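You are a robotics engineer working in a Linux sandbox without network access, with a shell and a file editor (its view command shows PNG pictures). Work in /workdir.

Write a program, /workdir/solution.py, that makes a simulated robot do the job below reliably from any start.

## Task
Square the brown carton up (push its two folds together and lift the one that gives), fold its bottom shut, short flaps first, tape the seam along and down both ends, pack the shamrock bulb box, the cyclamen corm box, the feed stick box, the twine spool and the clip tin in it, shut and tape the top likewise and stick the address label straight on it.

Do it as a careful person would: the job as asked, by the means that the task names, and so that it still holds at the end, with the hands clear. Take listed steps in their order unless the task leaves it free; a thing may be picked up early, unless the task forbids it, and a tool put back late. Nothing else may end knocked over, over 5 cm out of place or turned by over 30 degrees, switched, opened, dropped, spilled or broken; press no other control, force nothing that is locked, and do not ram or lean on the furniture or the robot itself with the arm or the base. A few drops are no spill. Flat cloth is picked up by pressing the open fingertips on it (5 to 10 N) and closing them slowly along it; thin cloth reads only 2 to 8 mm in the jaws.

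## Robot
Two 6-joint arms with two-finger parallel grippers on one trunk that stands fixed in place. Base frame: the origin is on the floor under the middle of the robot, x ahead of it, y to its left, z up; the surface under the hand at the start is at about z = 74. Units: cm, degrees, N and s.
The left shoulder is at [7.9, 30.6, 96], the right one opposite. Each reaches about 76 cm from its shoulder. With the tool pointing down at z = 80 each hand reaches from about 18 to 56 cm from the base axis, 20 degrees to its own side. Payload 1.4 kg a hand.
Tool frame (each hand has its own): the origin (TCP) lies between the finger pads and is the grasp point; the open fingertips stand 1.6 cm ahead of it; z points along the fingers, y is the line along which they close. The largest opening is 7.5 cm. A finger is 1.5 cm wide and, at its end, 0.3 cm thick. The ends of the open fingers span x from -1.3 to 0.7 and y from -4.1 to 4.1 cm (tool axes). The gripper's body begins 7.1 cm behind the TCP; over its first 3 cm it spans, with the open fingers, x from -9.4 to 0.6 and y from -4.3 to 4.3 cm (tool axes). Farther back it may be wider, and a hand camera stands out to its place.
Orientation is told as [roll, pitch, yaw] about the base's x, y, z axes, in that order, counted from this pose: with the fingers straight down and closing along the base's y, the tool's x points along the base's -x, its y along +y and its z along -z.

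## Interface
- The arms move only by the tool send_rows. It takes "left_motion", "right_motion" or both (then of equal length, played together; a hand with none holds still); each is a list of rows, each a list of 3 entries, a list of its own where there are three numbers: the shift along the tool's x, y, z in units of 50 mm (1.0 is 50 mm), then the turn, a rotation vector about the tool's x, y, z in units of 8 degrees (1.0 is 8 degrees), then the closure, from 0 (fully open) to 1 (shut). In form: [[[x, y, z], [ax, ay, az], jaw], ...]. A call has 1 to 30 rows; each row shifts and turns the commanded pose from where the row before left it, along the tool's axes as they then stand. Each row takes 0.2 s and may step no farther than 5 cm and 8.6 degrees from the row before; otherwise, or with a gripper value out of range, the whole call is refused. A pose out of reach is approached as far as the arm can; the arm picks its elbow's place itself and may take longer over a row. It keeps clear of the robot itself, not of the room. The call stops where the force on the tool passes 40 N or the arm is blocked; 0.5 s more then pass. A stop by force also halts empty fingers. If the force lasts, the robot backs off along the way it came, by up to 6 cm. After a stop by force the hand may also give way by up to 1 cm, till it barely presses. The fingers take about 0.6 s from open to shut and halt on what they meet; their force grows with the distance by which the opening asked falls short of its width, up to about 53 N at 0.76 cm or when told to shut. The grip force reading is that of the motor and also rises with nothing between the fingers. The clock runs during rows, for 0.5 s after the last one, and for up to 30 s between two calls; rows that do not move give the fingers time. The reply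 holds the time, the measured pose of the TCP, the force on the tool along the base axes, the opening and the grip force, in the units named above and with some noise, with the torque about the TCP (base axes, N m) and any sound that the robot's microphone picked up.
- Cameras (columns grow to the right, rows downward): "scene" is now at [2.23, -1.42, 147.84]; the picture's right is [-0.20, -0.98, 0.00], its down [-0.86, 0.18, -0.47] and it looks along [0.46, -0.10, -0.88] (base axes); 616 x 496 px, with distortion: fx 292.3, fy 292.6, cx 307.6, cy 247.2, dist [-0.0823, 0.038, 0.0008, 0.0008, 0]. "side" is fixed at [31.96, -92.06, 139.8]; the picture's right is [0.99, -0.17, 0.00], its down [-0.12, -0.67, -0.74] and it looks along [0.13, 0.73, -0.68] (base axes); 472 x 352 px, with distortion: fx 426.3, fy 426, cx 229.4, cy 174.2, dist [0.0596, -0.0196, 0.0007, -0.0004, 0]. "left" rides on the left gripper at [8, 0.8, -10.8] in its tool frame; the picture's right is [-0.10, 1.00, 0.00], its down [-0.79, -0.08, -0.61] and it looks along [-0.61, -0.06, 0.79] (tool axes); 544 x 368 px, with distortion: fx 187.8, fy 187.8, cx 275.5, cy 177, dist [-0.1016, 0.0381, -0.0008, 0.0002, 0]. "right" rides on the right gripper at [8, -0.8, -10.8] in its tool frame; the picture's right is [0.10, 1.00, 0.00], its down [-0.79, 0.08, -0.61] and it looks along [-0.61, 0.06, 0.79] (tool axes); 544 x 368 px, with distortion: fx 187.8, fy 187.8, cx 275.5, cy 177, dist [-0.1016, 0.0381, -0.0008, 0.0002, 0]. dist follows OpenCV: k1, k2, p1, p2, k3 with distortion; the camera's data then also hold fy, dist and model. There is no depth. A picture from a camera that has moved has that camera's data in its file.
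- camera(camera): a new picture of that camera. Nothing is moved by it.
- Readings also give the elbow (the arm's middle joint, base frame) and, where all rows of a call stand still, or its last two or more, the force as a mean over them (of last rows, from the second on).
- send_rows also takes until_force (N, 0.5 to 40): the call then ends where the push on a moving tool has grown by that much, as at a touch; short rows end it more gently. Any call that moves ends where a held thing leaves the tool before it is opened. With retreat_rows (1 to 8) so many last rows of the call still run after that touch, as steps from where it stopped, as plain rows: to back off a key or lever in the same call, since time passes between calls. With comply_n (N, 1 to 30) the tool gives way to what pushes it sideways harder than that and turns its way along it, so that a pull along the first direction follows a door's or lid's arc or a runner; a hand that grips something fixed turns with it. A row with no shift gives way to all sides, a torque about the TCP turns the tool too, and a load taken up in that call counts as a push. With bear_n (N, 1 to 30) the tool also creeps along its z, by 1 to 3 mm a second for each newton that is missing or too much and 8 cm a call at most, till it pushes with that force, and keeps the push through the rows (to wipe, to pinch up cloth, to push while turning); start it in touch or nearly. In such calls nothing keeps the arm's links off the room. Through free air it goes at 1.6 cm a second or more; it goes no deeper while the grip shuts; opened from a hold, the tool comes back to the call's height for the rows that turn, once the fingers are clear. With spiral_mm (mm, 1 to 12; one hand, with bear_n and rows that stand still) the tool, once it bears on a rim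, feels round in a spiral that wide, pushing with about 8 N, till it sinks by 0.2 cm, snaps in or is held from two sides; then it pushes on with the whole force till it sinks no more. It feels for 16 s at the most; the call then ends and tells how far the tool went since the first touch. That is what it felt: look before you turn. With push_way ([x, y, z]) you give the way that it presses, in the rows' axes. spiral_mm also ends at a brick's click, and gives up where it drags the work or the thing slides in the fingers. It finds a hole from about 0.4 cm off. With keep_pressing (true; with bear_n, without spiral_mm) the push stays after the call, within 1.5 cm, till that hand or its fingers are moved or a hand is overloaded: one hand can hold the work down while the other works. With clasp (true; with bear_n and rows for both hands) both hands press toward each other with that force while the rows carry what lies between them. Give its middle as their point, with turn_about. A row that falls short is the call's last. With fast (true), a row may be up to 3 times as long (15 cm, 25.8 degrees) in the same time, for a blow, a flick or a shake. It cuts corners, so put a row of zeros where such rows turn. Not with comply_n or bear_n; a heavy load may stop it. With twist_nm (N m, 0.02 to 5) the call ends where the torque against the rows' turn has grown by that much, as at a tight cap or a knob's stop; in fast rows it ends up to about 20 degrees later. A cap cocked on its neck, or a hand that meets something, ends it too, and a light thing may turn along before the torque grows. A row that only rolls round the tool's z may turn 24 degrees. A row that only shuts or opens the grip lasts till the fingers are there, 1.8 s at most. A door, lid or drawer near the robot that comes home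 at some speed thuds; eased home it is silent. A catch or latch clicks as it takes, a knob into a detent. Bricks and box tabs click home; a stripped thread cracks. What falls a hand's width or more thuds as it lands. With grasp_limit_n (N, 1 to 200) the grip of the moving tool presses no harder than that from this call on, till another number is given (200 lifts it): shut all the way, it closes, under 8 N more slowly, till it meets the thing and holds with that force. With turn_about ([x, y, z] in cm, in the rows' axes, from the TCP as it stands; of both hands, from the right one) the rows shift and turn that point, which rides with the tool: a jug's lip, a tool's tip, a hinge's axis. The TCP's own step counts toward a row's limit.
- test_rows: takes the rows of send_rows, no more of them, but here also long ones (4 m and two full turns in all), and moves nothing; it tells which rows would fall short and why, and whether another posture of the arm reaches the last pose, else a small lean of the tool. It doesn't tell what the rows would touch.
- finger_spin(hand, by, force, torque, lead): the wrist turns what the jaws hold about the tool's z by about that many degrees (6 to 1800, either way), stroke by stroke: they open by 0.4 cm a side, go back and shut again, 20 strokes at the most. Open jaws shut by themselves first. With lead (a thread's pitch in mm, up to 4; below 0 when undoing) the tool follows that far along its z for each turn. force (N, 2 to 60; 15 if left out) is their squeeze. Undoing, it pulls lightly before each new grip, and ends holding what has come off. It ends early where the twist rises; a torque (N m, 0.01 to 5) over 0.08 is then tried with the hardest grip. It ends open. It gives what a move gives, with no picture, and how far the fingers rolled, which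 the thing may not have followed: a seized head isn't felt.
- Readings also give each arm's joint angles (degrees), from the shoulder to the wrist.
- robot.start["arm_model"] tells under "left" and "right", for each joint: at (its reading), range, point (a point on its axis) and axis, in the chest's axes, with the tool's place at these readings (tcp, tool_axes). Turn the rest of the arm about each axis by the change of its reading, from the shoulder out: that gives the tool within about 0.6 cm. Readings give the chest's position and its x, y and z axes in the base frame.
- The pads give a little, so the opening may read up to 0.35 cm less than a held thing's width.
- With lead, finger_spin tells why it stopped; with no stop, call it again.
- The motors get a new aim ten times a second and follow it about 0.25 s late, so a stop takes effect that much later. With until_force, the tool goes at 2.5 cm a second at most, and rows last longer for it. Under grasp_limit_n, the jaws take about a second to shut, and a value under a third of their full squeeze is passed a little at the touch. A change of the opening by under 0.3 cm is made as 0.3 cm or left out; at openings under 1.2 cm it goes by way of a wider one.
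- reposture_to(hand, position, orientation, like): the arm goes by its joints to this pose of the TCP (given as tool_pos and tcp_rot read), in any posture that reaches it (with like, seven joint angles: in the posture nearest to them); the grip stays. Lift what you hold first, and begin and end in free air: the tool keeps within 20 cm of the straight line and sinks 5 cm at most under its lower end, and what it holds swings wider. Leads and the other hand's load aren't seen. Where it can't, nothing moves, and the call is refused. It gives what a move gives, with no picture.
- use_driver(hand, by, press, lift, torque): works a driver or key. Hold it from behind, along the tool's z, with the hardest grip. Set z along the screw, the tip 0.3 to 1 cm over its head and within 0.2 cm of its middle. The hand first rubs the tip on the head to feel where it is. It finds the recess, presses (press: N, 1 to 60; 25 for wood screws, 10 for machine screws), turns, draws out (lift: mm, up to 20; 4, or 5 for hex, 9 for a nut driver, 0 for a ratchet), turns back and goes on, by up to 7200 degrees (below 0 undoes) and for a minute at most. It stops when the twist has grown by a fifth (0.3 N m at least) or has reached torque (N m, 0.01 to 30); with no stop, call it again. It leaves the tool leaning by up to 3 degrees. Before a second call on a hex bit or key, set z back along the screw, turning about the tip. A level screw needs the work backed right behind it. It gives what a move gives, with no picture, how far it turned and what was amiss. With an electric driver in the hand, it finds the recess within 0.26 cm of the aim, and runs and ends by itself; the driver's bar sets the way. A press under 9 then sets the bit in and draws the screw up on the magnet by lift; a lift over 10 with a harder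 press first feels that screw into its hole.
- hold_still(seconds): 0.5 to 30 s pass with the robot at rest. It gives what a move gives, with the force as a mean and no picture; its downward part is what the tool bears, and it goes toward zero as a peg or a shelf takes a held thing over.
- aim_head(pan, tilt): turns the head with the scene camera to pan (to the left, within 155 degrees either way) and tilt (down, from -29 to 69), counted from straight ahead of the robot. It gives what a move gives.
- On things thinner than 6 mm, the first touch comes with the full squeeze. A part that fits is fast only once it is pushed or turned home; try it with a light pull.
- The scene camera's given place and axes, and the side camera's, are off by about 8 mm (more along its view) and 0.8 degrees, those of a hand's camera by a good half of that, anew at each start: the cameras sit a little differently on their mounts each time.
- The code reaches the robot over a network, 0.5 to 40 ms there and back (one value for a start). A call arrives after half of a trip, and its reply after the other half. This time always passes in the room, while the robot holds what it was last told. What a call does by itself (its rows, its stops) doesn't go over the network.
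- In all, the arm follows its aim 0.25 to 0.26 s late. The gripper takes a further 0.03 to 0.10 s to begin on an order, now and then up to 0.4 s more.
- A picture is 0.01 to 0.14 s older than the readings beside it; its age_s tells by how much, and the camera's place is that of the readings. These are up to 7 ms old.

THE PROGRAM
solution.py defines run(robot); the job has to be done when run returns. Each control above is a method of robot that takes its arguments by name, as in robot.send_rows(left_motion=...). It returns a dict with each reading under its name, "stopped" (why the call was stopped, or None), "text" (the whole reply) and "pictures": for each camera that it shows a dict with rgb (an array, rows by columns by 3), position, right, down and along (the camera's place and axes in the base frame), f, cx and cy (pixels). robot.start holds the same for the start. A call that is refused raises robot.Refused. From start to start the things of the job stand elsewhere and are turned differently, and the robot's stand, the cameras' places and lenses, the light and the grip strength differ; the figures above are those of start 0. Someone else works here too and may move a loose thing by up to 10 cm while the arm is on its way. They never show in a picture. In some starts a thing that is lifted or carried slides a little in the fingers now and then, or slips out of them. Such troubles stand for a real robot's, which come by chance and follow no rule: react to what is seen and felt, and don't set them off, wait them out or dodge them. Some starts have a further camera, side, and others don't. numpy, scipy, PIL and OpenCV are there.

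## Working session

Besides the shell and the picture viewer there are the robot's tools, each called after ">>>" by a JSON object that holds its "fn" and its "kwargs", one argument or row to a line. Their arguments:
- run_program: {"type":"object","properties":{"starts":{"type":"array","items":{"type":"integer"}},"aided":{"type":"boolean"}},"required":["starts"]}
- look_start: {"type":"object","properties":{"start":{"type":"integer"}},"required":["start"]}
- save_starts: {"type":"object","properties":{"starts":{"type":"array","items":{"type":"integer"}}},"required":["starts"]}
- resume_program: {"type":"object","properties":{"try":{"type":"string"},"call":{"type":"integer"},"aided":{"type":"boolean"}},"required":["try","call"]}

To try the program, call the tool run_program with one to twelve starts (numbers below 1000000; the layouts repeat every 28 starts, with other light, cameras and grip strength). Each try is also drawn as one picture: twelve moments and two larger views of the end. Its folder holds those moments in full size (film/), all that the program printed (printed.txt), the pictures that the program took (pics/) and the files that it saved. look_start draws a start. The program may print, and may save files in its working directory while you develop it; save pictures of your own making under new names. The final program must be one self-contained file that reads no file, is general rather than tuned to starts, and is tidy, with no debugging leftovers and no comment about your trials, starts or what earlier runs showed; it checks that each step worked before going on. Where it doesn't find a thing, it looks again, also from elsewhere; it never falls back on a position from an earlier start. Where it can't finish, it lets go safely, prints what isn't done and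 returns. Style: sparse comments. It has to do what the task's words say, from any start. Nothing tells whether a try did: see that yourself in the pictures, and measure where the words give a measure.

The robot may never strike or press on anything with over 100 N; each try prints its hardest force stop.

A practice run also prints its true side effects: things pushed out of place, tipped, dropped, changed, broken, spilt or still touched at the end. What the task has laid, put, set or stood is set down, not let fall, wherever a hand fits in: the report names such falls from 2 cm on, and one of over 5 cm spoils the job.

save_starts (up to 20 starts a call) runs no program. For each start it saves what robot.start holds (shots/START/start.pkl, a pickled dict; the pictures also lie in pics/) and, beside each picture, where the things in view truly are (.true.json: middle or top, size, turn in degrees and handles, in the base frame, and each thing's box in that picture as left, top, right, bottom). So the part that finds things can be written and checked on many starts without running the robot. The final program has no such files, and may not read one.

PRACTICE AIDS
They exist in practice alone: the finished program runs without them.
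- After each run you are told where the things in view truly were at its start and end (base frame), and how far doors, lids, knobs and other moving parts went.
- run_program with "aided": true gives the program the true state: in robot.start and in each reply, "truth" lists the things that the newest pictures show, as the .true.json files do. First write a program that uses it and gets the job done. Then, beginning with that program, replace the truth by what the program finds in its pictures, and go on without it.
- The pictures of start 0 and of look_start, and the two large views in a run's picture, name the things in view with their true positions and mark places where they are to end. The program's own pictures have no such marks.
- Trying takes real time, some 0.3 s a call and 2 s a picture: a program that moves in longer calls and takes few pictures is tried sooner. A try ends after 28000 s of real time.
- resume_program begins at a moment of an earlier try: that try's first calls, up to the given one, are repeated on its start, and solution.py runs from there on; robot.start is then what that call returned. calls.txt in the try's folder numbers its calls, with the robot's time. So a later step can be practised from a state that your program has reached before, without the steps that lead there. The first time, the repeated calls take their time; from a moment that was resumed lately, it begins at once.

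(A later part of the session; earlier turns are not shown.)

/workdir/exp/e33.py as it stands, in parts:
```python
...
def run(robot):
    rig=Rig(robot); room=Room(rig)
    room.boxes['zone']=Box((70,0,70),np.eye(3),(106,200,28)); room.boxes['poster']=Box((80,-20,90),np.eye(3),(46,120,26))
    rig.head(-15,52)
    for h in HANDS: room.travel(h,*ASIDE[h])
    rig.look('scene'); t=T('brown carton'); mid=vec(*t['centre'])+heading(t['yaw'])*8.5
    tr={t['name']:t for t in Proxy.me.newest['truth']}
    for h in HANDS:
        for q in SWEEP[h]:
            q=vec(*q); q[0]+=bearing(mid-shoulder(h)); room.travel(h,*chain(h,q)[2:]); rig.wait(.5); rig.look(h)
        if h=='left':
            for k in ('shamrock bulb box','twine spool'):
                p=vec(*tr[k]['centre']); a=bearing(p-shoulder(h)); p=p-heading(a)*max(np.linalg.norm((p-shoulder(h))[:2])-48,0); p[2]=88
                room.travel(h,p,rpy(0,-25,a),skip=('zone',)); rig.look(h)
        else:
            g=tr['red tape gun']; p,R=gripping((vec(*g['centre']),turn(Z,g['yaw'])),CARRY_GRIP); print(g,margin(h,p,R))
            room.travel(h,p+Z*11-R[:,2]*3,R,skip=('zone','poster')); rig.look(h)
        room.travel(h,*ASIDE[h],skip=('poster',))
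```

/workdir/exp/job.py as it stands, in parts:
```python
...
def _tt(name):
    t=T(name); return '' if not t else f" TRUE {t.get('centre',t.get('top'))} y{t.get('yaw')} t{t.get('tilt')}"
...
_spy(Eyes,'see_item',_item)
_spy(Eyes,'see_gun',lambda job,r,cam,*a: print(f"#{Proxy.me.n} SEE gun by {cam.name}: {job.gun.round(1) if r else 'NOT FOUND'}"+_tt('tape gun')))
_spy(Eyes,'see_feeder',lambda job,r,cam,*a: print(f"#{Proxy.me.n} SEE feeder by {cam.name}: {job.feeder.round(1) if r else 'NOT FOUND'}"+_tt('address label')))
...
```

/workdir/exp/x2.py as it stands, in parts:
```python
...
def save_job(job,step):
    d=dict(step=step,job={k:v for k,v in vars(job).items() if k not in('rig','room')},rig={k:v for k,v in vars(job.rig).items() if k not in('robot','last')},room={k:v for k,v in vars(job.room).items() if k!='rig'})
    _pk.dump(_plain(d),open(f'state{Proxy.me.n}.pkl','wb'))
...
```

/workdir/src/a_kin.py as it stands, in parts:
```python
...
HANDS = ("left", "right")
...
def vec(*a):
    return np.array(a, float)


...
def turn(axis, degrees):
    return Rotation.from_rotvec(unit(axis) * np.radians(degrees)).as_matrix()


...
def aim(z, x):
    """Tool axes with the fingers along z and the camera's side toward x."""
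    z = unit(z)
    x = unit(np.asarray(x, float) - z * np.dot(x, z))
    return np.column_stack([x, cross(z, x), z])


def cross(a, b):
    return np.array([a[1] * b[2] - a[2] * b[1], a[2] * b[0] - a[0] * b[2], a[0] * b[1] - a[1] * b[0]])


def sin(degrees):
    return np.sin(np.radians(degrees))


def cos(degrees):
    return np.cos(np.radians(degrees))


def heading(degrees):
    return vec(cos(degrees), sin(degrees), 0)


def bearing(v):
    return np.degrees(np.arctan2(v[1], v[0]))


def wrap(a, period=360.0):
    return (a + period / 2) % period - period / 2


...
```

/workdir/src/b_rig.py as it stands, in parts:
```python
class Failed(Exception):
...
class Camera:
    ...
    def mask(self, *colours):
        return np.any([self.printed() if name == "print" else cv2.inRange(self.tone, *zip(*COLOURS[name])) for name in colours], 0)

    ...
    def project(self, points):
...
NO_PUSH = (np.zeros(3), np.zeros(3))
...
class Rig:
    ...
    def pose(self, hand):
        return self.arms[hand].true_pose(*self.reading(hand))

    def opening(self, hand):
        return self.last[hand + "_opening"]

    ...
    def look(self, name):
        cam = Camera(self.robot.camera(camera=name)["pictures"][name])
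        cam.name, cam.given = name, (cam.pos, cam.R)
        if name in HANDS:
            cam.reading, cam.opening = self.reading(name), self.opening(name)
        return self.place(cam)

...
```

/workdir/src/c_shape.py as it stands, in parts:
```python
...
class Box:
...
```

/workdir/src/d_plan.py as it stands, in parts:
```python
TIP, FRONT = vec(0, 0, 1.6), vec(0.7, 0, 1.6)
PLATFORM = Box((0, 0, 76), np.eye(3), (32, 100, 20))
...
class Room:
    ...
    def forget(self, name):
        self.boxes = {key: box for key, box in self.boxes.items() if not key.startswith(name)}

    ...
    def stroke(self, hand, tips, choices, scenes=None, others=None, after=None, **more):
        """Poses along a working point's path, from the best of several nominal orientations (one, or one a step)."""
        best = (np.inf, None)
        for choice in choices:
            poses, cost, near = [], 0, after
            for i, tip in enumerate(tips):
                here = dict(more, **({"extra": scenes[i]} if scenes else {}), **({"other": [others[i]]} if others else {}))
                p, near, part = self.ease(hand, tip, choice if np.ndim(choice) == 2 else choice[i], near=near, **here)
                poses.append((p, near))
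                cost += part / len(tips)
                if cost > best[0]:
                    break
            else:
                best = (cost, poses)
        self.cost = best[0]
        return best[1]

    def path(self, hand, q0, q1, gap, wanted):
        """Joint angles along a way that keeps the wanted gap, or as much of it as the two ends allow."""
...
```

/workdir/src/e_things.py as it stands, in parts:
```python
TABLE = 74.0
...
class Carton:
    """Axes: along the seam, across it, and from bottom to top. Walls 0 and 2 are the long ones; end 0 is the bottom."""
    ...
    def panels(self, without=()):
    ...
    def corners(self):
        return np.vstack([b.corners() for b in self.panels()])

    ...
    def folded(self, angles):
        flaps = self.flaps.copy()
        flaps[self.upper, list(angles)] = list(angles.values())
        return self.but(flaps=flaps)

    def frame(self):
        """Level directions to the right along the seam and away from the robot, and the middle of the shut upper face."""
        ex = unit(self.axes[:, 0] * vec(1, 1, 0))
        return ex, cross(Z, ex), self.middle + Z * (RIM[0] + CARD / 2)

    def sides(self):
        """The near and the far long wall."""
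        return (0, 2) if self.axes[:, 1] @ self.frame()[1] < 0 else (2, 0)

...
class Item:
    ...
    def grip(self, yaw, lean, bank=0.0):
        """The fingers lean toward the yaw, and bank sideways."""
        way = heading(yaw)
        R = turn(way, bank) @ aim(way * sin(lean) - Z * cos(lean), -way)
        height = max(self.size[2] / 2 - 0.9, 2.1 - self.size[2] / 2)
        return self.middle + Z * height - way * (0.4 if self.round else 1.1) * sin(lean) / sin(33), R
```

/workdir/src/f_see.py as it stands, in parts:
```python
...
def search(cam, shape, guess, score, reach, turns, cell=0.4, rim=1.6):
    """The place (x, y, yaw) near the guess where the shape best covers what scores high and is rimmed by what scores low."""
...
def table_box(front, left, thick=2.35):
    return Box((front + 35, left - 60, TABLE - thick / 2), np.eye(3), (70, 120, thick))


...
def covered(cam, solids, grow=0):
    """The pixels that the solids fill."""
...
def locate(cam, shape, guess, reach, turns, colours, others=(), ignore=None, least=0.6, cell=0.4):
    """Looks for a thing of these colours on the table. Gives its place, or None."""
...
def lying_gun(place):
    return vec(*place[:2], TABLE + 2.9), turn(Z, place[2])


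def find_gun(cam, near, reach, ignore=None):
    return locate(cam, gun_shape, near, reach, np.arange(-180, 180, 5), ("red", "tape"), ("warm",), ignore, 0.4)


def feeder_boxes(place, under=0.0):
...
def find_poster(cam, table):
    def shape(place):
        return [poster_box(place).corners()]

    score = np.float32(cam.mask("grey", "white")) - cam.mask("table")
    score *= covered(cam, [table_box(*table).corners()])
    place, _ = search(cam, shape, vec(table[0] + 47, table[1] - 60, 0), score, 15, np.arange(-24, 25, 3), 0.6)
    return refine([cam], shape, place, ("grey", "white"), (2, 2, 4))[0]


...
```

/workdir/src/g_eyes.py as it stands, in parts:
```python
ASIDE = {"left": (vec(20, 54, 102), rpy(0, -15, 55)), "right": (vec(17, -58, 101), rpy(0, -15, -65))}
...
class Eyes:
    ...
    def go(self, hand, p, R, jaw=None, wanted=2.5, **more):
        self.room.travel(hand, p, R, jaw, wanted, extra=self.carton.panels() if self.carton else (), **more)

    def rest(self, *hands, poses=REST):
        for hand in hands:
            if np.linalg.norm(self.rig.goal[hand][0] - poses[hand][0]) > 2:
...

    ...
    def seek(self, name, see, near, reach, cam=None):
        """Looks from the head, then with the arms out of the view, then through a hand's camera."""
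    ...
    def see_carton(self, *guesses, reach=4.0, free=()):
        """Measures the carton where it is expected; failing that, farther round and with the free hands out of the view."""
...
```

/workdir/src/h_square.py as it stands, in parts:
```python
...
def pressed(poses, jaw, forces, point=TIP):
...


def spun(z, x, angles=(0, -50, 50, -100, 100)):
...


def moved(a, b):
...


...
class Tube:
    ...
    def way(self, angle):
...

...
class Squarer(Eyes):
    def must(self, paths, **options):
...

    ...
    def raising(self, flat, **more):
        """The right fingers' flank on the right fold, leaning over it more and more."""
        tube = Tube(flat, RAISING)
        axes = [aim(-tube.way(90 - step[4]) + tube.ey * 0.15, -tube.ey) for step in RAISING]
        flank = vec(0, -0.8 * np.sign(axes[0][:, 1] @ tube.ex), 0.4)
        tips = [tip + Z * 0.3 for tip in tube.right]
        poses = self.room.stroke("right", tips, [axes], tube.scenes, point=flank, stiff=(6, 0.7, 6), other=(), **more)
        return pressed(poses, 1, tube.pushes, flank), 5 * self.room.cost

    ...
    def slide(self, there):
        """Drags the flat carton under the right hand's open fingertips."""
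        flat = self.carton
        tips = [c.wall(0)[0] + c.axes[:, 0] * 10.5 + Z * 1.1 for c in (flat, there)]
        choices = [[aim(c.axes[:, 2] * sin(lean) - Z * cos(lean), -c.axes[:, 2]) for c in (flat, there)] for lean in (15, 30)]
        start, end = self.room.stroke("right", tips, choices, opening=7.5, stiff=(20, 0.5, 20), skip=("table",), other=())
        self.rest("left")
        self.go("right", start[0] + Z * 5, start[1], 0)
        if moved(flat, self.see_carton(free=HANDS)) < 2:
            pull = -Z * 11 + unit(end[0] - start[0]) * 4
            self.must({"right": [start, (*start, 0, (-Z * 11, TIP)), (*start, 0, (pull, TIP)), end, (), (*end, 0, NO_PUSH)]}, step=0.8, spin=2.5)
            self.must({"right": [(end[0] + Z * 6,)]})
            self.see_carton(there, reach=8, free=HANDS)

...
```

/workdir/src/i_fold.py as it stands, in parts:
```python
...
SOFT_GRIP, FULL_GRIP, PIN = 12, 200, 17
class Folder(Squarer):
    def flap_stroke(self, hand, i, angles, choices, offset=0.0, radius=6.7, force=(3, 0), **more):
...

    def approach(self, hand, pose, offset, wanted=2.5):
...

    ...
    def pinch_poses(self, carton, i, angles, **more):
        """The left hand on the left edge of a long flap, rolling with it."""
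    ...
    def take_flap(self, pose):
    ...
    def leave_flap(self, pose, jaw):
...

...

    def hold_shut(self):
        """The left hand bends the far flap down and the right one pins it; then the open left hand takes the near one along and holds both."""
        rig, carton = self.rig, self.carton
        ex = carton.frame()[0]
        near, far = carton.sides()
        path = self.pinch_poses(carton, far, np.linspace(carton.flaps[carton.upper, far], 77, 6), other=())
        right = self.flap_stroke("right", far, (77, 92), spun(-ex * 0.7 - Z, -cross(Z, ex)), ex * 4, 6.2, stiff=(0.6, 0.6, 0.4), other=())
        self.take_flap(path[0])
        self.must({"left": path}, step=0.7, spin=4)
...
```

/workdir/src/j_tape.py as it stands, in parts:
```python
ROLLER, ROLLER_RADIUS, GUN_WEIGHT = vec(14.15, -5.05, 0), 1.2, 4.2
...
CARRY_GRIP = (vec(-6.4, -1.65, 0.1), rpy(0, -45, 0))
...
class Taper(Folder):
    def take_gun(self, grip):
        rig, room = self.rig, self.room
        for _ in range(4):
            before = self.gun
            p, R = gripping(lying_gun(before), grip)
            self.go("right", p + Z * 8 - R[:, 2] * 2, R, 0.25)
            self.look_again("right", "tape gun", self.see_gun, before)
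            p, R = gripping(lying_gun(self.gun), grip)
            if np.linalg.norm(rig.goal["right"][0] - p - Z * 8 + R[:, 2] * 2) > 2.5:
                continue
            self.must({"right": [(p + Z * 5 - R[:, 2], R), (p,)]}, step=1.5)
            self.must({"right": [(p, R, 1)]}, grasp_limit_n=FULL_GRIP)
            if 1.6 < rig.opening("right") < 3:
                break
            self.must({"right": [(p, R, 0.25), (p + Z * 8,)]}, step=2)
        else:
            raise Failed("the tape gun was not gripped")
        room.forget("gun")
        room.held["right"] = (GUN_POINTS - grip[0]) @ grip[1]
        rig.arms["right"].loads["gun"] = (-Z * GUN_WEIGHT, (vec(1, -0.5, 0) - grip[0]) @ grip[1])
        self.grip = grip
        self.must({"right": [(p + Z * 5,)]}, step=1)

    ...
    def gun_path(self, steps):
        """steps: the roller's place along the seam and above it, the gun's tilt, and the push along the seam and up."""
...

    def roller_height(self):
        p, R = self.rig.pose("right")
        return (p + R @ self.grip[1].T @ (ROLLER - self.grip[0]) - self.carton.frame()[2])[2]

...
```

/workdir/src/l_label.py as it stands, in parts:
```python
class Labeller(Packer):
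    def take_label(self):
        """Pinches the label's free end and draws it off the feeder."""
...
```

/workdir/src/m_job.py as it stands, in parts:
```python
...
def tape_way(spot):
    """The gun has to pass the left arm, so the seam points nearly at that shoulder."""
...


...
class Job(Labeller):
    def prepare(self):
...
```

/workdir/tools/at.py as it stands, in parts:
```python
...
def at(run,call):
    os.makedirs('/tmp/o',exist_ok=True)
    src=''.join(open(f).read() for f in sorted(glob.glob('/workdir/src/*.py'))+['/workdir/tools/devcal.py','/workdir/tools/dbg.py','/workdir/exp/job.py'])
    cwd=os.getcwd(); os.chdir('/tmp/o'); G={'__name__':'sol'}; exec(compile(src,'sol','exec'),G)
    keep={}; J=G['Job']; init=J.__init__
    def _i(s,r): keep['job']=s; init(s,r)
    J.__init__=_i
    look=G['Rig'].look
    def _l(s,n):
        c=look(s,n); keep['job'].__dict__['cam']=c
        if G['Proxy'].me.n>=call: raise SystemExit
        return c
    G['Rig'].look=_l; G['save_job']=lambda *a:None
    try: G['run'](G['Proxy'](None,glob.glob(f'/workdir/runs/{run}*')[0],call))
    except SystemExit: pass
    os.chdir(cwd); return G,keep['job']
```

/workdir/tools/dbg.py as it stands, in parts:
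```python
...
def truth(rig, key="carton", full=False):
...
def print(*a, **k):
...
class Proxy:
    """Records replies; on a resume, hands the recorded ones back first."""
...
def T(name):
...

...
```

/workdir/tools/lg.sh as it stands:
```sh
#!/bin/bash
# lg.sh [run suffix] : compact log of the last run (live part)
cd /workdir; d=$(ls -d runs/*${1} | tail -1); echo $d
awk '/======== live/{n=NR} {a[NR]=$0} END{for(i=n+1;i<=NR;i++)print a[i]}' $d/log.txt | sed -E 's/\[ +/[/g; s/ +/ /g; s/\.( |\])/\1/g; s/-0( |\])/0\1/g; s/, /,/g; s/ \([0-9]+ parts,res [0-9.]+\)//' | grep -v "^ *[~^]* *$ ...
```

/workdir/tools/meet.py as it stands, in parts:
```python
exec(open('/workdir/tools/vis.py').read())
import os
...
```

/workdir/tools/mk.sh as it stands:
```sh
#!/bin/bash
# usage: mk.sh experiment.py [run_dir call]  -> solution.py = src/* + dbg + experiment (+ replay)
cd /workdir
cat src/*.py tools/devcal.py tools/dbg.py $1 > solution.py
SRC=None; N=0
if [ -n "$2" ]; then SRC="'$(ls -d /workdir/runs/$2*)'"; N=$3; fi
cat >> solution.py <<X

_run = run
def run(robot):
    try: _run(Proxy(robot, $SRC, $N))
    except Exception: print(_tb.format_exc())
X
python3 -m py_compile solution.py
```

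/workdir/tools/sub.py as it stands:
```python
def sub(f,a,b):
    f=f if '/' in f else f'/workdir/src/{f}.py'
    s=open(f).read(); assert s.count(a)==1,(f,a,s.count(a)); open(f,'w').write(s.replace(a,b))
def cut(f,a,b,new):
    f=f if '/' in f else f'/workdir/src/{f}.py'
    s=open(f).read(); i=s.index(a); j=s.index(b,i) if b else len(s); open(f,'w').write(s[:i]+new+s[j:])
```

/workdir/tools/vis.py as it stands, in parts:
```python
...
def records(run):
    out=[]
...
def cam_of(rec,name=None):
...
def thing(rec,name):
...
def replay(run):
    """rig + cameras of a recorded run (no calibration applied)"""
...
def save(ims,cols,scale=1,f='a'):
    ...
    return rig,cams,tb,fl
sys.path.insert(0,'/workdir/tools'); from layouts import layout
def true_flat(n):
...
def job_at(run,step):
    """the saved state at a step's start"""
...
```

View /workdir/v/a.png

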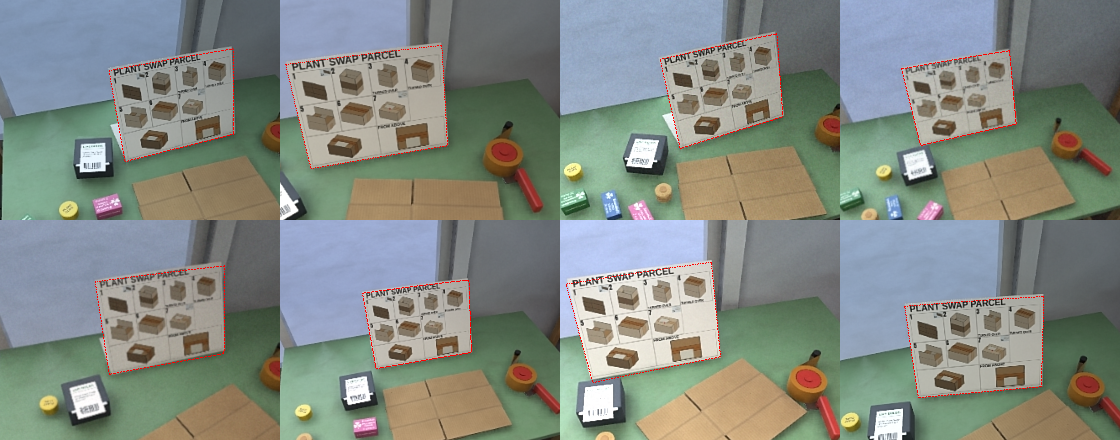

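```bash
cd /workdir && cat > /tmp/e.py <<'E'
import sys; sys.path.insert(0,'/workdir/tools')
from sub import *
sub('f_see','''    score = np.float32(cam.mask("grey", "white")) - cam.mask("table")
    score *= covered(cam, [table_box(*table).corners()])
    place, _ = search(cam, shape, vec(table[0] + 47, table[1] - 60, 0), score, 15,''','''    score = np.float32(cam.mask("white")) - cam.mask("table")
    place, _ = search(cam, shape, vec(table[0] + 45, table[1] - 60, 0), score, 20,''')
sub('/workdir/exp/job.py',"_tt('tape gun')","_tt('red tape gun')")
E
python3 /tmp/e.py; cat > /tmp/t.py <<'E'
exec(open('/workdir/tools/vis.py').read())
for run in ('098','099_start0','099_start1','099_start2','099_start3','099_start7'):
    J,rs=job_at(run,3); rig,cams=replay(run)
    for c in cams:
        t=c.truth.get('red tape gun')
        if c.name!='right' or c.n<100 or not t: continue
        J.rig.place(c); tr=vec(*t['centre'][:2],t['yaw'])
        if np.linalg.norm(c.pos[:2]-tr[:2])>35 or not 3<J.rig.opening('right')<9: continue
        out=[]
        g=tr+(1.5,-1.5,4)
        for cols,oth,turns in ((("red","tape"),("warm",),np.arange(-180,180,5)),(("red","tape"),("warm",),np.arange(-30,31,5)),(("warm",),(),np.arange(-30,31,5))):
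            ig=~covered(c,[Box(vec(*J.table,TABLE)+(35,-60,2.5),np.eye(3),(74,124,5)).corners()])|~covered(c,[Box(vec(*tr[:2],77),turn(Z,tr[2]),(40,24,6)).corners()])
            r=locate(c,gun_shape,g,12,turns,cols,oth,ig,0.4)
            if r is not None:
                d=r-tr; d[2]=wrap(d[2]); h=(lying_gun(r)[0]+lying_gun(r)[1]@CARRY_GRIP[0]-lying_gun(tr)[0]-lying_gun(tr)[1]@CARRY_GRIP[0])@lying_gun(tr)[1]
            out.append('None' if r is None else f'{h[:2].round(1)} {d[2]:.0f}')
        print(run,c.n,tr,out)
E
python3 /tmp/t.py
```

```text
098 149 [ 50.4 -49.1  10. ] ['[-0.6 -1. ] 0', '[-0.6 -1. ] 0', '[-0.6 -1. ] -0']
098 158 [  51.8  -60.3 -100. ] ['[-0.1  0. ] 1', '[-0.1  0. ] 1', '[0.3 0. ] 1']
098 193 [  51.8  -60.3 -100. ] ['[0.4 0.1] -0', '[0.4 0.1] -0', '[0.4 0.1] -0']
098 219 [  52.   -60.5 -101. ] ['[0.1 0. ] 0', '[0.1 0. ] 0', '[0.1 0. ] 0']
098 442 [  52.2  -60.7 -104. ] ['[0.3 0. ] 0', '[0.3 0. ] 0', '[0.3 0. ] 0']
098 468 [  52.   -60.7 -101. ] ['[ 0.1 -0. ] 0', '[ 0.1 -0. ] 0', '[ 0.1 -0. ] 0']
098 473 [  52.   -60.7 -101. ] ['[ 0.5 -0.1] 1', '[ 0.5 -0.1] 1', '[ 0.5 -0.1] 1']
098 482 [ 51.2 -49.8   9. ] ['[-0.5 -1. ] 0', '[-0.5 -1. ] 0', '[-0.5 -0.9] 0']
099_start0 168 [ 56.5 -71.   -7. ] ['[ 0.2 -0.5] -0', '[ 0.2 -0.5] -0', '[ 0.2 -0.6] -1']
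099_start0 177 [  48.1  -68.7 -113. ] ['[0.5 0.2] 0', '[0.5 0.2] 0', '[1.1 0.4] 3']
099_start0 212 [  48.1  -68.7 -113. ] ['[-0.3  0.4] 0', '[-0.3  0.4] 0', '[-0.2  0.3] -0']
099_start0 238 [  47.7  -69.6 -111. ] ['[-0.6  0.2] -0', '[-0.6  0.2] -0', '[-0.6  0.2] -0']
099_start0 451 [  47.8  -69.6 -113. ] ['[-0.4  0.3] -0', '[-0.4  0.3] -0', '[-0.4  0.3] -0']
099_start0 477 [  47.9  -68.9 -112. ] ['[-0.1  0.3] 2', '[-0.1  0.3] 2', '[-0.4  0.1] 0']
099_start0 482 [  47.9  -68.9 -112. ] ['[0.4 0.2] 0', '[0.4 0.2] 0', '[0.3 0.2] 0']
099_start0 491 [ 56.1 -72.2  -8. ] ['[ 0.6 -0.5] -1', '[ 0.6 -0.5] -1', '[ 0.3 -0.5] -1']
099_start1 175 [ 53.7 -46.8  -3. ] ['[ 0.1 -0.2] -0', '[ 0.1 -0.2] -0', '[ 0.2 -0.2] -0']
099_start1 184 [ 50.7 -61.7 -99. ] ['[-0.4  0.5] -0', '[-0.4  0.5] -0', '[-1.   0.6] -1']
099_start1 217 [ 50.7 -61.7 -99. ] ['[-0.6  0.5] -0', '[-0.6  0.5] -0', '[-0.6  0.5] -1']
099_start1 243 [  50.6  -61.1 -101. ] ['[-0.7  0.5] 2', '[-0.7  0.5] 2', '[-0.9  0.5] 0']
099_start1 503 [  50.8  -61.2 -102. ] ['[-0.6  0.5] -0', '[-0.6  0.5] -0', '[-0.6  0.5] -0']
099_start1 529 [  50.7  -61.2 -101. ] ['[-0.8  0.6] 2', '[-0.8  0.6] 2', '[-1.   0.5] -0']
099_start1 534 [  50.7  -61.2 -101. ] ['[-0.3  0.4] 1', '[-0.3  0.4] 1', '[-0.3  0.4] 0']
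099_start1 543 [ 52.8 -47.7  -4. ] ['[ 0.1 -0.2] -0', '[ 0.1 -0.2] -0', '[ 0.1 -0.2] -0']
099_start2 163 [ 60.3 -68.3 -13. ] ['[ 0.9 -0.8] 0', '[ 0.9 -0.8] 0', '[ 0.8 -0.9] 0']
099_start2 172 [  48.9  -65.9 -100. ] ['[0.5 0.7] 0', '[0.5 0.7] 0', '[-0.3  0.7] 0']
099_start2 209 [  48.9  -65.9 -100. ] ['[0.1 0.7] -0', '[0.1 0.7] -0', '[0.1 0.7] -0']
099_start2 237 [ 49.1 -67.5 -97. ] ['[0.  0.7] -1', '[0.  0.7] -1', '[0.  0.7] -1']
099_start3 149 [ 60.  -55.6  20. ] ['[19.8 -0.9] 150', '[-0.4 -0.8] 0', '[-0.4 -0.8] 0']
099_start7 152 [ 55.4 -59.1  10. ] ['[-0.3 -0.6] -0', '[-0.3 -0.6] -0', '[-0.4 -0.6] -0']
099_start7 161 [ 51.5 -61.  -99. ] ['[0.2 0.1] -0', '[0.2 0.1] -0', '[0.4 0.2] 1']
099_start7 194 [ 51.5 -61.  -99. ] ['[-0.1 -0. ] -1', '[-0.1 -0. ] -1', '[-0.1 -0. ] -1']
099_start7 222 [  51.8  -60.6 -100. ] ['[-0.4 -0.1] -0', '[-0.4 -0.1] -0', '[-0.4 -0.1] -0']
```

```bash
cd /workdir && cat > /tmp/e.py <<'E'
import sys; sys.path.insert(0,'/workdir/tools')
from sub import *
# gun
sub('f_see','''def find_gun(cam, near, reach, ignore=None):
    return locate(cam, gun_shape, near, reach, np.arange(-180, 180, 5), ("red", "tape"), ("warm",), ignore, 0.4)''',
'''def find_gun(cam, near, reach, ignore=None):
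    """From close above, only a part of the gun shows, so it has to lie about as expected."""
    most = 30 if cam.name in HANDS and reach < 20 else 180
    return locate(cam, gun_shape, near, reach, np.arange(-most, most + 1, 5), ("red", "tape"), ("warm",), ignore, 0.4)''')
sub('j_tape','''            self.must({"right": [(p, R, 0.25), (p + Z * 8,)]}, step=2)
''','''            self.must({"right": [(p, R, 0.25), (p + Z * 8,)]}, step=2)
            self.rest("right", poses=ASIDE)
            self.seek("tape gun", self.see_gun, self.gun, 15)
''')
# worst pose
sub('d_plan','''        best = (np.inf, None)
        for choice in choices:
            poses, cost, near = [], 0, after''','''        best = (np.inf,)
        for choice in choices:
            poses, parts, near = [], [], after''')
sub('d_plan','''                cost += part / len(tips)
                if cost > best[0]:
                    break
            else:
                best = (cost, poses)
        self.cost = best[0]
        return best[1]''','''                parts.append(part)
                cost = (sum(parts) / len(tips) + max(parts)) / 2
                if cost > best[0]:
                    break
            else:
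                best = (cost, poses)
        self.cost = best[0]
        return best[1]''')
sub('h_square','return pressed(poses, 1, tube.pushes, flank), 5 * self.room.cost','return pressed(poses, 1, tube.pushes, flank), 2 * self.room.cost')
sub('h_square','''for lean in (15, 30)]
        start, end = self.room.stroke("right", tips, choices, opening=7.5, stiff=(20, 0.5, 20), skip=("table",), other=())''',
'''for lean in (5, 25)]
        bent = Box(PLATFORM.middle, PLATFORM.axes, PLATFORM.half * 2 + 9)
        start, end = self.room.stroke("right", tips, choices, [[bent]] * 2, opening=7.5, stiff=(20, 0.5, 20), skip=("table",), other=())''')
cut('i_fold','    def hold_shut(self):',None,'''    def holding(self):
        """The open left hand's way over the near flap, until it has a fingertip on each."""
        ex, ey, _ = self.carton.frame()
        choices = [aim(ex * sin(a) - Z * cos(a), -Z) for a in (40, 25)] + [aim(ex * sin(45) - Z * cos(45), Z)]
        path = self.flap_stroke("left", self.carton.sides()[0], (12, 30, 50, 65, 80, 92), choices, ey * 4.1 - ex * 8.7, np.linspace(6.8, 4, 6), (5, 2),
                                opening=7.5, stiff=(20, 0.5, 20), other=())
        return [(p, R, 0, push) for p, R, _, push in path]

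    def hold_shut(self):
        """The left hand bends the far flap down and the right one pins it; then the open left hand takes the near one along and holds both."""
        rig, carton = self.rig, self.carton
        ex = carton.frame()[0]
        far = carton.sides()[1]
        path = self.pinch_poses(carton, far, np.linspace(carton.flaps[carton.upper, far], 77, 6), other=())
        right = self.flap_stroke("right", far, (77, 92), spun(-ex * 0.8 - Z, -cross(Z, ex)), ex * 5, 6.2, stiff=(0.6, 0.6, 0.4), other=self.holding()[:3])
        self.take_flap(path[0])
        self.must({"left": path}, step=0.7, spin=4)
        self.carton = carton.folded({far: 77})
        self.approach("right", right[0], Z * 4, 2)
        self.must({"right": [right[0][:3], (None, None, 1, (-Z * 5, TIP))]}, step=0.6)
        self.leave_flap(path[-1], 0.83)
        self.must({"right": [right[1][:3], (None, None, 1, (-Z * PIN - cross(Z, ex), TIP))]}, step=0.6)
        if moved(carton, self.see_carton(carton.folded({far: 90}))) > 3:
            raise Failed("the carton slid away under the far flap")
        carton = self.carton
        ex, ey, _ = carton.frame()
        left = self.holding()
        self.approach("left", left[0], Z * 1.5 - ex * 5, 1.5)
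        self.must({"left": [left[0][:3]] + left[1:] + [(None, None, 0, (ex + ey * 1.5 - Z * 12, TIP)), ()]}, step=0.6)
        p = right[-1][0]
        self.must({"right": [(p, None, 1, NO_PUSH), (p + Z * 7 + ex * 4,)]}, step=1.2)
        self.bear_down(left[-1])
        self.see_carton(carton.folded({0: 90, 1: 90, 2: 90, 3: 90}), free=("right",))
        if moved(carton, self.carton) > 2 or abs(rig.pose("left")[0][2] - rig.goal["left"][0][2]) > 1.2:
            raise Failed("the flaps are not held shut")

    def bear_down(self, pose):
        """Only steep fingers get a hold on the card. They push toward the carton's middle, or it would tip."""
        ex = self.carton.frame()[0]
        p, R = self.rig.pose("left")
        tip = vec(*(p + R @ TIP)[:2], (pose[0] + pose[1] @ TIP)[2])
        steep = aim(ex * sin(28) - Z * cos(28), pose[1][:, 0])
        self.must({"left": [(tip - steep @ TIP, steep, 0, (ex * 3.5 - Z * PIN, TIP))]}, step=0.6, spin=3)
''')
cut('j_tape','    def roller_height(self):',None,'''    def roller(self):
        """Its place along the seam and above it."""
        p, R = self.rig.pose("right")
        ex, _, top = self.carton.frame()
        at = p + R @ self.grip[1].T @ (ROLLER - self.grip[0]) - top
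        return at @ ex, at[2]

    def hold_aside(self, gun_path):
        """Pins the carton by its far flap, clear of the gun's way."""
        ex, ey, top = self.carton.frame()
        tip = top - ex * 8.5 + ey * 6.5
        choices = [R for a in (-30, -50) for R in spun(turn(Z, a) @ ex * sin(52) - Z * cos(52), -Z, (-55, 0, 55))]
        p, R = self.room.stroke("left", [tip], choices, [self.carton.panels()], stiff=(0.6, 0.6, 0.3), wanted=3, other=gun_path)[0]
        self.approach("left", (p, R, 1), Z * 4, 2)
        self.must({"left": [(p,), (p, R, 1, (-Z * 6, TIP))]}, step=0.8)
        if abs(self.rig.pose("left")[0][2] - p[2]) > 1.5:
            raise Failed("the flaps did not stay shut")
        self.must({"left": [(p, R, 1, (ex - ey * 1.5 - Z * PIN, TIP))]}, step=0.8)

    def roll(self, steps, brace=None):
        """Gives how often tape was heard to come off the roll. brace: the left hand's push along the seam and across it."""
        paths = {"right": self.gun_path(steps)}
        if brace is not None:
            ex, ey, _ = self.carton.frame()
            paths["left"] = [(None, None, None, (ex * brace[0] + ey * brace[1] - Z * PIN, TIP))]
        self.rig.heard = ""
        self.must(paths, step=0.6, spin=3)
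        return self.rig.heard.count("rip")

    def unpin(self):
        self.must({"left": [(None, None, None, NO_PUSH), (self.rig.goal["left"][0] + Z * 4 - self.carton.frame()[0] * 1.5,)]}, step=1)

    def tape(self):
        """Rolls the gun up the right wall, along the seam and down the left wall, where it cuts."""
        self.go("right", *self.gun_path([(17, -5, 12, 0, 0)])[0][:2], wanted=2)
        for push in (6, 8, 10):
            self.roll([(13.6, -5, 12, 0, 0)], (3.5, 0))
            if self.roll([(13.5, -5, 12, -push, 0), (13.5, -1.5, 12, -push, 2)], (push + 1.5, 0)):
                break
            self.roll([(15, -1.5, 12, 0, 0), (15, -5, 12, 0, 0)], (3.5, 0))
        else:
            raise Failed("the tape did not take on the wall")
        self.roll([(13.5, 0, 12, -3, 2)], (5.5, 0))
        for height in (2.7, 3.8, 5):
            self.roll([(13.5, height, 10, 0, 1), (10, height, 6, 0, 0)], (3.5, 0))
            if self.roller()[0] < 12:
                break
        if not self.roll([(10, 1.3, 6, 0, 0), (10, 1.3, 6, 0, -6), (2, 1.3, 0, -1, -6)]) or self.roller()[0] > 5:
            raise Failed("the tape did not take on the seam")
        self.unpin()
        along = [(-6, 1.3, -15, 0, -6), (-10.5, 1.3, -35, 0, -6), (-12.2, 1.3, -45, 0, -4)]
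        down = [(-13.5, -1.8, -55, 0, 0), (-13.5, -1.8, -55, 6, 0), (-13.5, -6.2, -55, 6, -1)]
        self.hold_aside(self.gun_path(along[:2] + [(-14.8, 0.5, -54, 0, 0)] + down[2:]))
        self.roll(along)
        for more in (0, 1.2, 2.4):
            self.roll([(-13.5 - more, 1.6, -50, -1, 0), (-14.8 - more, 0.5, -54, -1, 0), (-14.8 - more, -1.8, -55, 0, 0)])
            if self.roller()[1] < 0:
                break
        self.roll(down[:1])
        self.roll(down[1:], (-2, -1.5))
        self.roll([(-13.5, -6.2, -42, 5, 0), (-14, -6.2, -28, 4, 0)], (-1.5, -1.5))
        self.roll([(-14.2, -6.2, -28, 0, 0), (-18, -5, -28, 0, 0), (-19, 4, -28, 0, 0)], (1, -1.5))
        self.unpin()
''')
E
python3 /tmp/e.py
cat > /tmp/x.py <<'E'

def peek(job,*names):
    for n in names:
        job.rig.look(n); t=T('address label')
        print(f"#{Proxy.me.n} PEEK {n}", t and (t['centre'],t['yaw'],t.get('tilt')))
def run(robot):
    job=Job(robot); job.prepare(); save_job(job,1)
    rig=job.rig
    real=job.carton
    job.room.forget('item')
    job.take_label(); peek(job,'scene','left')
    job.carton=Carton(vec(*job.spot,79.3),np.column_stack([heading(tape_way(job.spot)),heading(tape_way(job.spot)+90),Z]),90,np.full((2,4),90))
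    ex, ey, top = job.carton.frame(); line = top - ey * 4.2
    R = aim(ex * cos(25) - Z * sin(25), ey)
    job.go('left',line-ex*2+Z*9-R@TIP,R); peek(job,'scene','left')
    job.must({'left':[(line-ex*2+Z*5.6-R@TIP,)]}); peek(job,'scene')
    print('way',bearing(ex)-90)
E
cat exp/job.py /tmp/x.py > exp/x2.py; tools/mk.sh exp/x2.py
```

```text
(no output)
```

>>> {"fn": "run_program", "kwargs": {
  "starts": [0,2,8],
  "aided": true
}}

```text
start 0: the program ran to its end; ended at 132 s after 59 calls; force stops 0; side effects: sp label is still touched; picture: runs/102_start0/film.png
truly, at the start (base frame, cm): brown carton middle [42.2, -27.3, 74.2], turned -89.0 degrees; shamrock bulb box middle [46.5, 17.8, 76.0], turned -52.0 degrees; brown carton inside top [37.8, -27.4, 82.8], turned -89.0 degrees; cyclamen corm box middle [48.0, -6.2, 76.0], turned 93.0 degrees; feed stick box middle [40.2, 1.1, 75.2], turned 100.0 degrees; twine spool middle [35.6, -8.7, 75.9], turned -150.0 degrees; clip tin middle [49.7, 4.9, 75.5], turned -59.0 degrees; address label middle [63.3, -5.1, 81.5], turned -101.0 degrees; brown carton left bottom flap middle [33.2, -24.0, 74.9], turned to 0.0 degrees (shut 90.0, open 0.0); brown carton front bottom flap middle [32.8, -27.5, 74.2], turned to 0.0 degrees (shut 90.0, open 0.0); brown carton left wall middle [42.1, -23.8, 74.9], turned to 2.0 degrees (shut 90.0, open 0.0); brown carton back bottom flap middle [33.1, -44.5, 75.2], turned to 0.0 degrees (shut 90.0, open 0.0); brown carton left top flap middle [51.1, -23.7, 74.9], turned to 0.0 degrees (shut 90.0, open 0.0); spider plantlet middle [49.9, 53.3, 79.8], turned 90.0 degrees; brown carton front top flap middle [51.6, -27.2, 74.2], turned to 0.0 degrees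 (shut 90.0, open 0.0); brown carton back wall middle [42.5, -44.3, 75.2], turned to 178.0 degrees (shut 90.0, open 0.0)
truly, at the end (base frame, cm): brown carton middle [42.2, -27.3, 74.2], turned -89.0 degrees; shamrock bulb box middle [46.5, 17.8, 76.0], turned -52.0 degrees; brown carton inside top [37.8, -27.4, 82.8], turned -89.0 degrees; cyclamen corm box middle [48.0, -6.2, 76.0], turned 93.0 degrees; feed stick box middle [40.2, 1.1, 75.2], turned 100.0 degrees; twine spool middle [35.6, -8.7, 75.9], turned -150.0 degrees; clip tin middle [49.7, 4.9, 75.5], turned -59.0 degrees; address label middle [41.0, -21.0, 87.6], turned -136.0 degrees; brown carton left wall middle [42.1, -23.8, 74.9], turned to 2.0 degrees (shut 90.0, open 0.0); brown carton left bottom flap middle [33.2, -24.0, 74.9], turned to 0.0 degrees (shut 90.0, open 0.0); brown carton front bottom flap middle [32.8, -27.5, 74.2], turned to 0.0 degrees (shut 90.0, open 0.0); brown carton left top flap middle [51.1, -23.7, 74.9], turned to 0.0 degrees (shut 90.0, open 0.0); brown carton front top flap middle [51.6, -27.2, 74.2], turned to 0.0 degrees (shut 90.0, open 0.0); brown carton right bottom flap middle [33.6, -48.0, 74.5], turned to -0.0 degrees (shut 90.0, open 0.0); brown carton back bottom flap middle [33.1, -44.5, 75.2], turned to 0.0 degrees (shut 90.0, open 0.0); brown carton back wall middle [42.5, -44.3, 75.2], turned to 178.0 degrees (shut 90.0, open 0.0)
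truly, parts that move: brown carton left bottom flap turns from 90 (shut) to 0 (open) degrees: 0 at the start, 0 to 0 on the way, 0 at the end; brown carton front bottom flap turns from 90 (shut) to 0 (open) degrees: 0 at the start, 0 to 0 on the way, 0 at the end; brown carton left wall turns from 90 (shut) to 0 (open) degrees: 2 at the start, 2 to 2 on the way, 2 at the end; brown carton back bottom flap turns from 90 (shut) to 0 (open) degrees: 0 at the start, 0 to 0 on the way, 0 at the end; brown carton left top flap turns from 90 (shut) to 0 (open) degrees: 0 at the start, 0 to 0 on the way, 0 at the end; brown carton front top flap turns from 90 (shut) to 0 (open) degrees: 0 at the start, 0 to 0 on the way, 0 at the end; brown carton back wall turns from 90 (shut) to 0 (open) degrees: 178 at the start, 178 to 178 on the way, 178 at the end; brown carton right bottom flap turns from 90 (shut) to 0 (open) degrees: -0 at the start, -0 to -0 on the way, -0 at the end

start 2: the program ran to its end; ended at 129 s after 60 calls; force stops 0; side effects: sp label is still touched; picture: runs/102_start2/film.png
truly, at the start (base frame, cm): shamrock bulb box middle [59.7, 20.5, 76.0], turned 99.0 degrees; brown carton inside top [47.6, -21.7, 82.8], turned -97.0 degrees; cyclamen corm box middle [48.9, 2.1, 76.0], turned -167.0 degrees; feed stick box middle [55.7, 10.1, 75.2], turned -175.0 degrees; twine spool middle [55.4, -5.6, 75.9], turned -93.0 degrees; clip tin middle [71.7, 20.4, 75.5], turned -76.0 degrees; address label middle [67.8, -2.4, 81.5], turned -113.0 degrees; brown carton left bottom flap middle [43.5, -17.7, 74.9], turned to 0.0 degrees (shut 90.0, open 0.0); brown carton front bottom flap middle [42.7, -21.2, 74.2], turned to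 0.0 degrees (shut 90.0, open 0.0); brown carton left wall middle [52.5, -18.8, 74.9], turned to 2.0 degrees (shut 90.0, open 0.0); brown carton back bottom flap middle [40.8, -38.0, 75.2], turned to 0.0 degrees (shut 90.0, open 0.0); brown carton right bottom flap middle [40.8, -41.6, 74.5], turned to -0.0 degrees (shut 90.0, open 0.0); brown carton left top flap middle [61.4, -19.8, 74.9], turned to 0.0 degrees (shut 90.0, open 0.0); brown carton back wall middle [50.1, -39.1, 75.2], turned to 178.0 degrees (shut 90.0, open 0.0); brown carton front top flap middle [61.4, -23.3, 74.2], turned to 0.0 degrees (shut 90.0, open 0.0); spider plantlet middle [54.9, 58.3, 79.8], turned 90.0 degrees
truly, at the end (base frame, cm): brown carton middle [52.1, -22.2, 74.2], turned -97.0 degrees; shamrock bulb box middle [59.7, 20.5, 76.0], turned 99.0 degrees; brown carton inside top [47.6, -21.7, 82.8], turned -97.0 degrees; cyclamen corm box middle [48.9, 2.1, 76.0], turned -167.0 degrees; feed stick box middle [55.7, 10.1, 75.2], turned -175.0 degrees; twine spool middle [55.4, -5.6, 75.9], turned -93.0 degrees; clip tin middle [71.7, 20.4, 75.5], turned -76.0 degrees; address label middle [42.0, -20.5, 87.4], turned -136.0 degrees; brown carton left bottom flap middle [43.5, -17.7, 74.9], turned to 0.0 degrees (shut 90.0, open 0.0); brown carton front bottom flap middle [42.7, -21.2, 74.2], turned to 0.0 degrees (shut 90.0, open 0.0); brown carton left wall middle [52.5, -18.8, 74.9], turned to 2.0 degrees (shut 90.0, open 0.0); brown carton back bottom flap middle [40.8, -38.0, 75.2], turned to 0.0 degrees (shut 90.0, open 0.0); brown carton left top flap middle [61.4, -19.8, 74.9], turned to 0.0 degrees (shut 90.0, open 0.0); brown carton front top flap middle [61.4, -23.3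, 74.2], turned to 0.0 degrees (shut 90.0, open 0.0); brown carton back wall middle [50.1, -39.1, 75.2], turned to 178.0 degrees (shut 90.0, open 0.0); brown carton right bottom flap middle [40.8, -41.6, 74.5], turned to -0.0 degrees (shut 90.0, open 0.0)
truly, parts that move: brown carton left bottom flap turns from 90 (shut) to 0 (open) degrees: 0 at the start, 0 to 0 on the way, 0 at the end; brown carton front bottom flap turns from 90 (shut) to 0 (open) degrees: 0 at the start, 0 to 0 on the way, 0 at the end; brown carton left wall turns from 90 (shut) to 0 (open) degrees: 2 at the start, 2 to 2 on the way, 2 at the end; brown carton back bottom flap turns from 90 (shut) to 0 (open) degrees: 0 at the start, 0 to 0 on the way, 0 at the end; brown carton right bottom flap turns from 90 (shut) to 0 (open) degrees: -0 at the start, -0 to -0 on the way, -0 at the end; brown carton left top flap turns from 90 (shut) to 0 (open) degrees: 0 at the start, 0 to 0 on the way, 0 at the end; brown carton back wall turns from 90 (shut) to 0 (open) degrees: 178 at the start, 178 to 178 on the way, 178 at the end; brown carton front top flap turns from 90 (shut) to 0 (open) degrees: 0 at the start, 0 to 0 on the way, 0 at the end

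start 8: the program ran to its end; ended at 133 s after 60 calls; force stops 0; side effects: sp label is still touched; picture: runs/102_start8/film.png
truly, at the start (base frame, cm): brown carton middle [48.2, -15.7, 74.2], turned -67.0 degrees; shamrock bulb box middle [43.4, 31.4, 76.0], turned -11.0 degrees; brown carton inside top [44.1, -17.4, 82.8], turned -67.0 degrees; cyclamen corm box middle [36.6, 17.3, 76.0], turned 165.0 degrees; feed stick box middle [36.3, 4.7, 75.2], turned 81.0 degrees; twine spool middle [50.9, 8.7, 75.9], turned 70.0 degrees; clip tin middle [54.4, 25.6, 75.5], turned -22.0 degrees; address label middle [60.2, 8.6, 81.5], turned -95.0 degrees; brown carton left bottom flap middle [38.6, -15.9, 74.9], turned to 0.0 degrees (shut 90.0, open 0.0); brown carton front bottom flap middle [39.6, -19.3, 74.2], turned to 0.0 degrees (shut 90.0, open 0.0); brown carton left wall middle [46.8, -12.4, 74.9], turned to 2.0 degrees (shut 90.0, open 0.0); brown carton back bottom flap middle [46.2, -35.0, 75.2], turned to 0.0 degrees (shut 90.0, open 0.0); spider plantlet middle [49.8, 68.3, 79.8], turned 90.0 degrees; brown carton left top flap middle [55.1, -8.9, 74.9], turned to 0.0 degrees (shut 90.0, open 0.0); brown carton front top flap middle [56.8, -12.0, 74.2], turned to 0.0 degrees (shut 90.0, open 0.0); brown carton right bottom flap middle [47.9, -38.1, 74.5], turned to -0.0 degrees (shut 90.0, open 0.0)
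truly, at the end (base frame, cm): brown carton middle [48.2, -15.7, 74.2], turned -67.0 degrees; shamrock bulb box middle [43.4, 31.4, 76.0], turned -11.0 degrees; brown carton inside top [44.1, -17.4, 82.8], turned -67.0 degrees; cyclamen corm box middle [36.6, 17.3, 76.0], turned 165.0 degrees; feed stick box middle [36.3, 4.7, 75.2], turned 81.0 degrees; twine spool middle [50.9, 8.7, 75.9], turned 70.0 degrees; clip tin middle [54.4, 25.6, 75.5], turned -22.0 degrees; address label middle [41.5, -21.0, 87.3], turned -137.0 degrees; brown carton left bottom flap middle [38.6, -15.9, 74.9], turned to 0.0 degrees (shut 90.0, open 0.0); brown carton front bottom flap middle [39.6, -19.3, 74.2], turned to 0.0 degrees (shut 90.0, open 0.0); brown carton left wall middle [46.8, -12.4, 74.9], turned to 2.0 degrees (shut 90.0, open 0.0); brown carton left top flap middle [55.1, -8.9, 74.9], turned to 0.0 degrees (shut 90.0, open 0.0); brown carton back bottom flap middle [46.2, -35.0, 75.2], turned to 0.0 degrees (shut 90.0, open 0.0); brown carton front top flap middle [56.8, -12.0, 74.2], turned to 0.0 degrees (shut 90.0, open 0.0); brown carton back wall middle [54.8, -31.3, 75.2], turned to 178.0 degrees (shut 90.0, open 0.0); brown carton right bottom flap middle [47.9, -38.1, 74.5], turned to -0.0 degrees (shut 90.0, open 0.0)
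truly, parts that move: brown carton left bottom flap turns from 90 (shut) to 0 (open) degrees: 0 at the start, 0 to 0 on the way, 0 at the end; brown carton front bottom flap turns from 90 (shut) to 0 (open) degrees: 0 at the start, 0 to 0 on the way, 0 at the end; brown carton left wall turns from 90 (shut) to 0 (open) degrees: 2 at the start, 2 to 2 on the way, 2 at the end; brown carton back bottom flap turns from 90 (shut) to 0 (open) degrees: 0 at the start, 0 to 0 on the way, 0 at the end; brown carton left top flap turns from 90 (shut) to 0 (open) degrees: 0 at the start, 0 to 0 on the way, 0 at the end; brown carton front top flap turns from 90 (shut) to 0 (open) degrees: 0 at the start, 0 to 0 on the way, 0 at the end; brown carton right bottom flap turns from 90 (shut) to 0 (open) degrees: -0 at the start, -0 to -0 on the way, -0 at the end; brown carton back wall turns from 90 (shut) to 0 (open) degrees: 178 at the start, 178 to 178 on the way, 178 at the end
```

```bash
cd /workdir && for s in 0 2 8; do W=150 tools/lg.sh 102_start$s | awk '/SEE feeder/{print} /take_label/{f=1} f' ; done; python3 - <<'E'
exec(open('/workdir/tools/vis.py').read())
ims=[]
for s in (0,2,8):
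    rs=records(f'102_start{s}'); cs=[r for r in rs if r[0]=='camera'][-5:]
    for k in (0,2,4):
        c=cam_of(cs[k]); t=thing(cs[k],'address label'); u,v=np.int32(c.project(vec(*t['centre']))) if t else (300,250)
        ims.append(cv2.resize(c.rgb[v-60:v+60,u-75:u+75],None,fx=2,fy=2,interpolation=cv2.INTER_CUBIC))
    ims.append(cv2.resize(cam_of(cs[3]).rgb,(355,240),interpolation=cv2.INTER_AREA))
save(ims,4,1)
E
```

```text
#46 SEE feeder by scene: [63.5 -4.6 -12 ] TRUE [63.3,-5.1,81.5] y-101.0 t0
#48 118s go<take_label | l p[53.2 -2.4 82.5] e[-0.1 0.1 0.7] a1 F[-1 2 2] o3.32
#49 120s take_label<<module> | l p[58 -3.4 82.5] e[-0.1 0.1 0.6] a1 F[-2 0 1] o3.32
#50 121s take_label<<module> | l p[58 -3.4 82.4] e[-0.1 0.1 0.5] a1 F[-3 2 1] o0.0
#51 125s take_label<<module> | l p[48.5 -1.2 83.1] e[0.2 0.3 -0.2] a1 F[1 0 -1] o0.0
#52 128s take_label<<module> | l p[48.5 -1.2 96.1] e[0.1 0.2 -0.3] a1 F[-1 1 -1] o0.0
#53 PEEK scene ([53.3,-2.8,93.7],-101.0,28)
#54 PEEK left ([53.3,-2.8,93.7],-101.0,29)
#55 130s go<<module> | l p[38.1 -17 94.7] e[0.1 0.3 0.4] a1 F[-1 1 -2] o0.0
#56 PEEK scene ([41.0,-20.9,91.0],-136.0,39)
#57 PEEK left ([41.0,-21.0,91.0],-136.0,39)
#58 132s <module> | l p[38 -17.2 91.2] e[-0.1 0.1 0.4] a0 F[-1 3 2] o0.0
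#59 PEEK scene ([41.0,-21.0,87.6],-136.0,40)
way -137.41460180733972
#47 SEE feeder by scene: [68.2 -2.7 -22.9] TRUE [67.8,-2.4,81.5] y-113.0 t0
#49 115s go<take_label | l p[58.7 1.4 82.3] e[0.2 0.1 0.4] a0 F[2 -2 -3] o3.39
#50 117s take_label<<module> | l p[63 -0.5 82.2] e[-0.1 0.1 0.4] a1 F[-2 1 1] o3.39
#51 118s take_label<<module> | l p[63.1 -0.5 82.4] e[-0.1 0.1 0.5] a1 F[-2 1 1] o0.03
#52 122s take_label<<module> | l p[53.9 3.4 83 ] e[0 0.1 -0.3] a1 F[1 -1 -2] o0.03
#53 125s take_label<<module> | l p[53.9 3.3 96.1] e[0 0 -0.3] a0 F[0 2 -1] o0.03
#54 PEEK scene ([58.2,1.7,93.6],-113.0,28)
#55 PEEK left ([58.2,1.7,93.6],-113.0,28)
#56 128s go<<module> | l p[39.2 -17.3 94.5] e[-0.1 0.1 0.3] a0 F[0 2 1] o0.03
#57 PEEK scene ([42.0,-20.3,90.6],-136.0,39)
#58 PEEK left ([42.0,-20.3,90.6],-136.0,39)
#59 129s <module> | l p[39.4 -17.4 91.3] e[0.1 0 0.5] a0 F[0 -1 2] o0.03
#60 PEEK scene ([42.0,-20.5,87.4],-136.0,40)
way -136.52623041009286
#47 SEE feeder by scene: [59.9 8.9 -6.1] TRUE [60.2,8.6,81.5] y-95.0 t0
#49 118s go<take_label | l p[49.4 10.1 82.1] e[-0.1 0.1 0.1] a0 F[0 -1 0] o3.36
#50 120s take_label<<module> | l p[54.2 9.5 82.1] e[-0.3 0 0.2] a1 F[-3 2 3] o3.36
#51 121s take_label<<module> | l p[54.2 9.5 82.2] e[-0.3 0 0.3] a1 F[0 1 1] o0.02
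#52 125s take_label<<module> | l p[44.5 10.5 83 ] e[-0.1 0 -0.4] a1 F[2 -1 -1] o0.02
#53 128s take_label<<module> | l p[44.4 10.6 96.2] e[-0.2 0.1 -0.3] a1 F[0 -1 -2] o0.02
#54 PEEK scene ([49.8,9.9,93.7],-95.0,30)
#55 PEEK left ([49.8,9.9,93.6],-95.0,30)
#56 132s go<<module> | l p[38.1 -17.1 94.4] e[0 0.2 0.2] a1 F[-1 3 1] o0.02
#57 PEEK scene ([41.6,-20.9,90.6],-136.0,38)
#58 PEEK left ([41.6,-20.9,90.6],-136.0,38)
#59 133s <module> | l p[38.1 -17.3 91.2] e[0 0 0.4] a1 F[-1 0 2] o0.02
#60 PEEK scene ([41.5,-21.0,87.3],-137.0,40)
way -137.41460180733972
```

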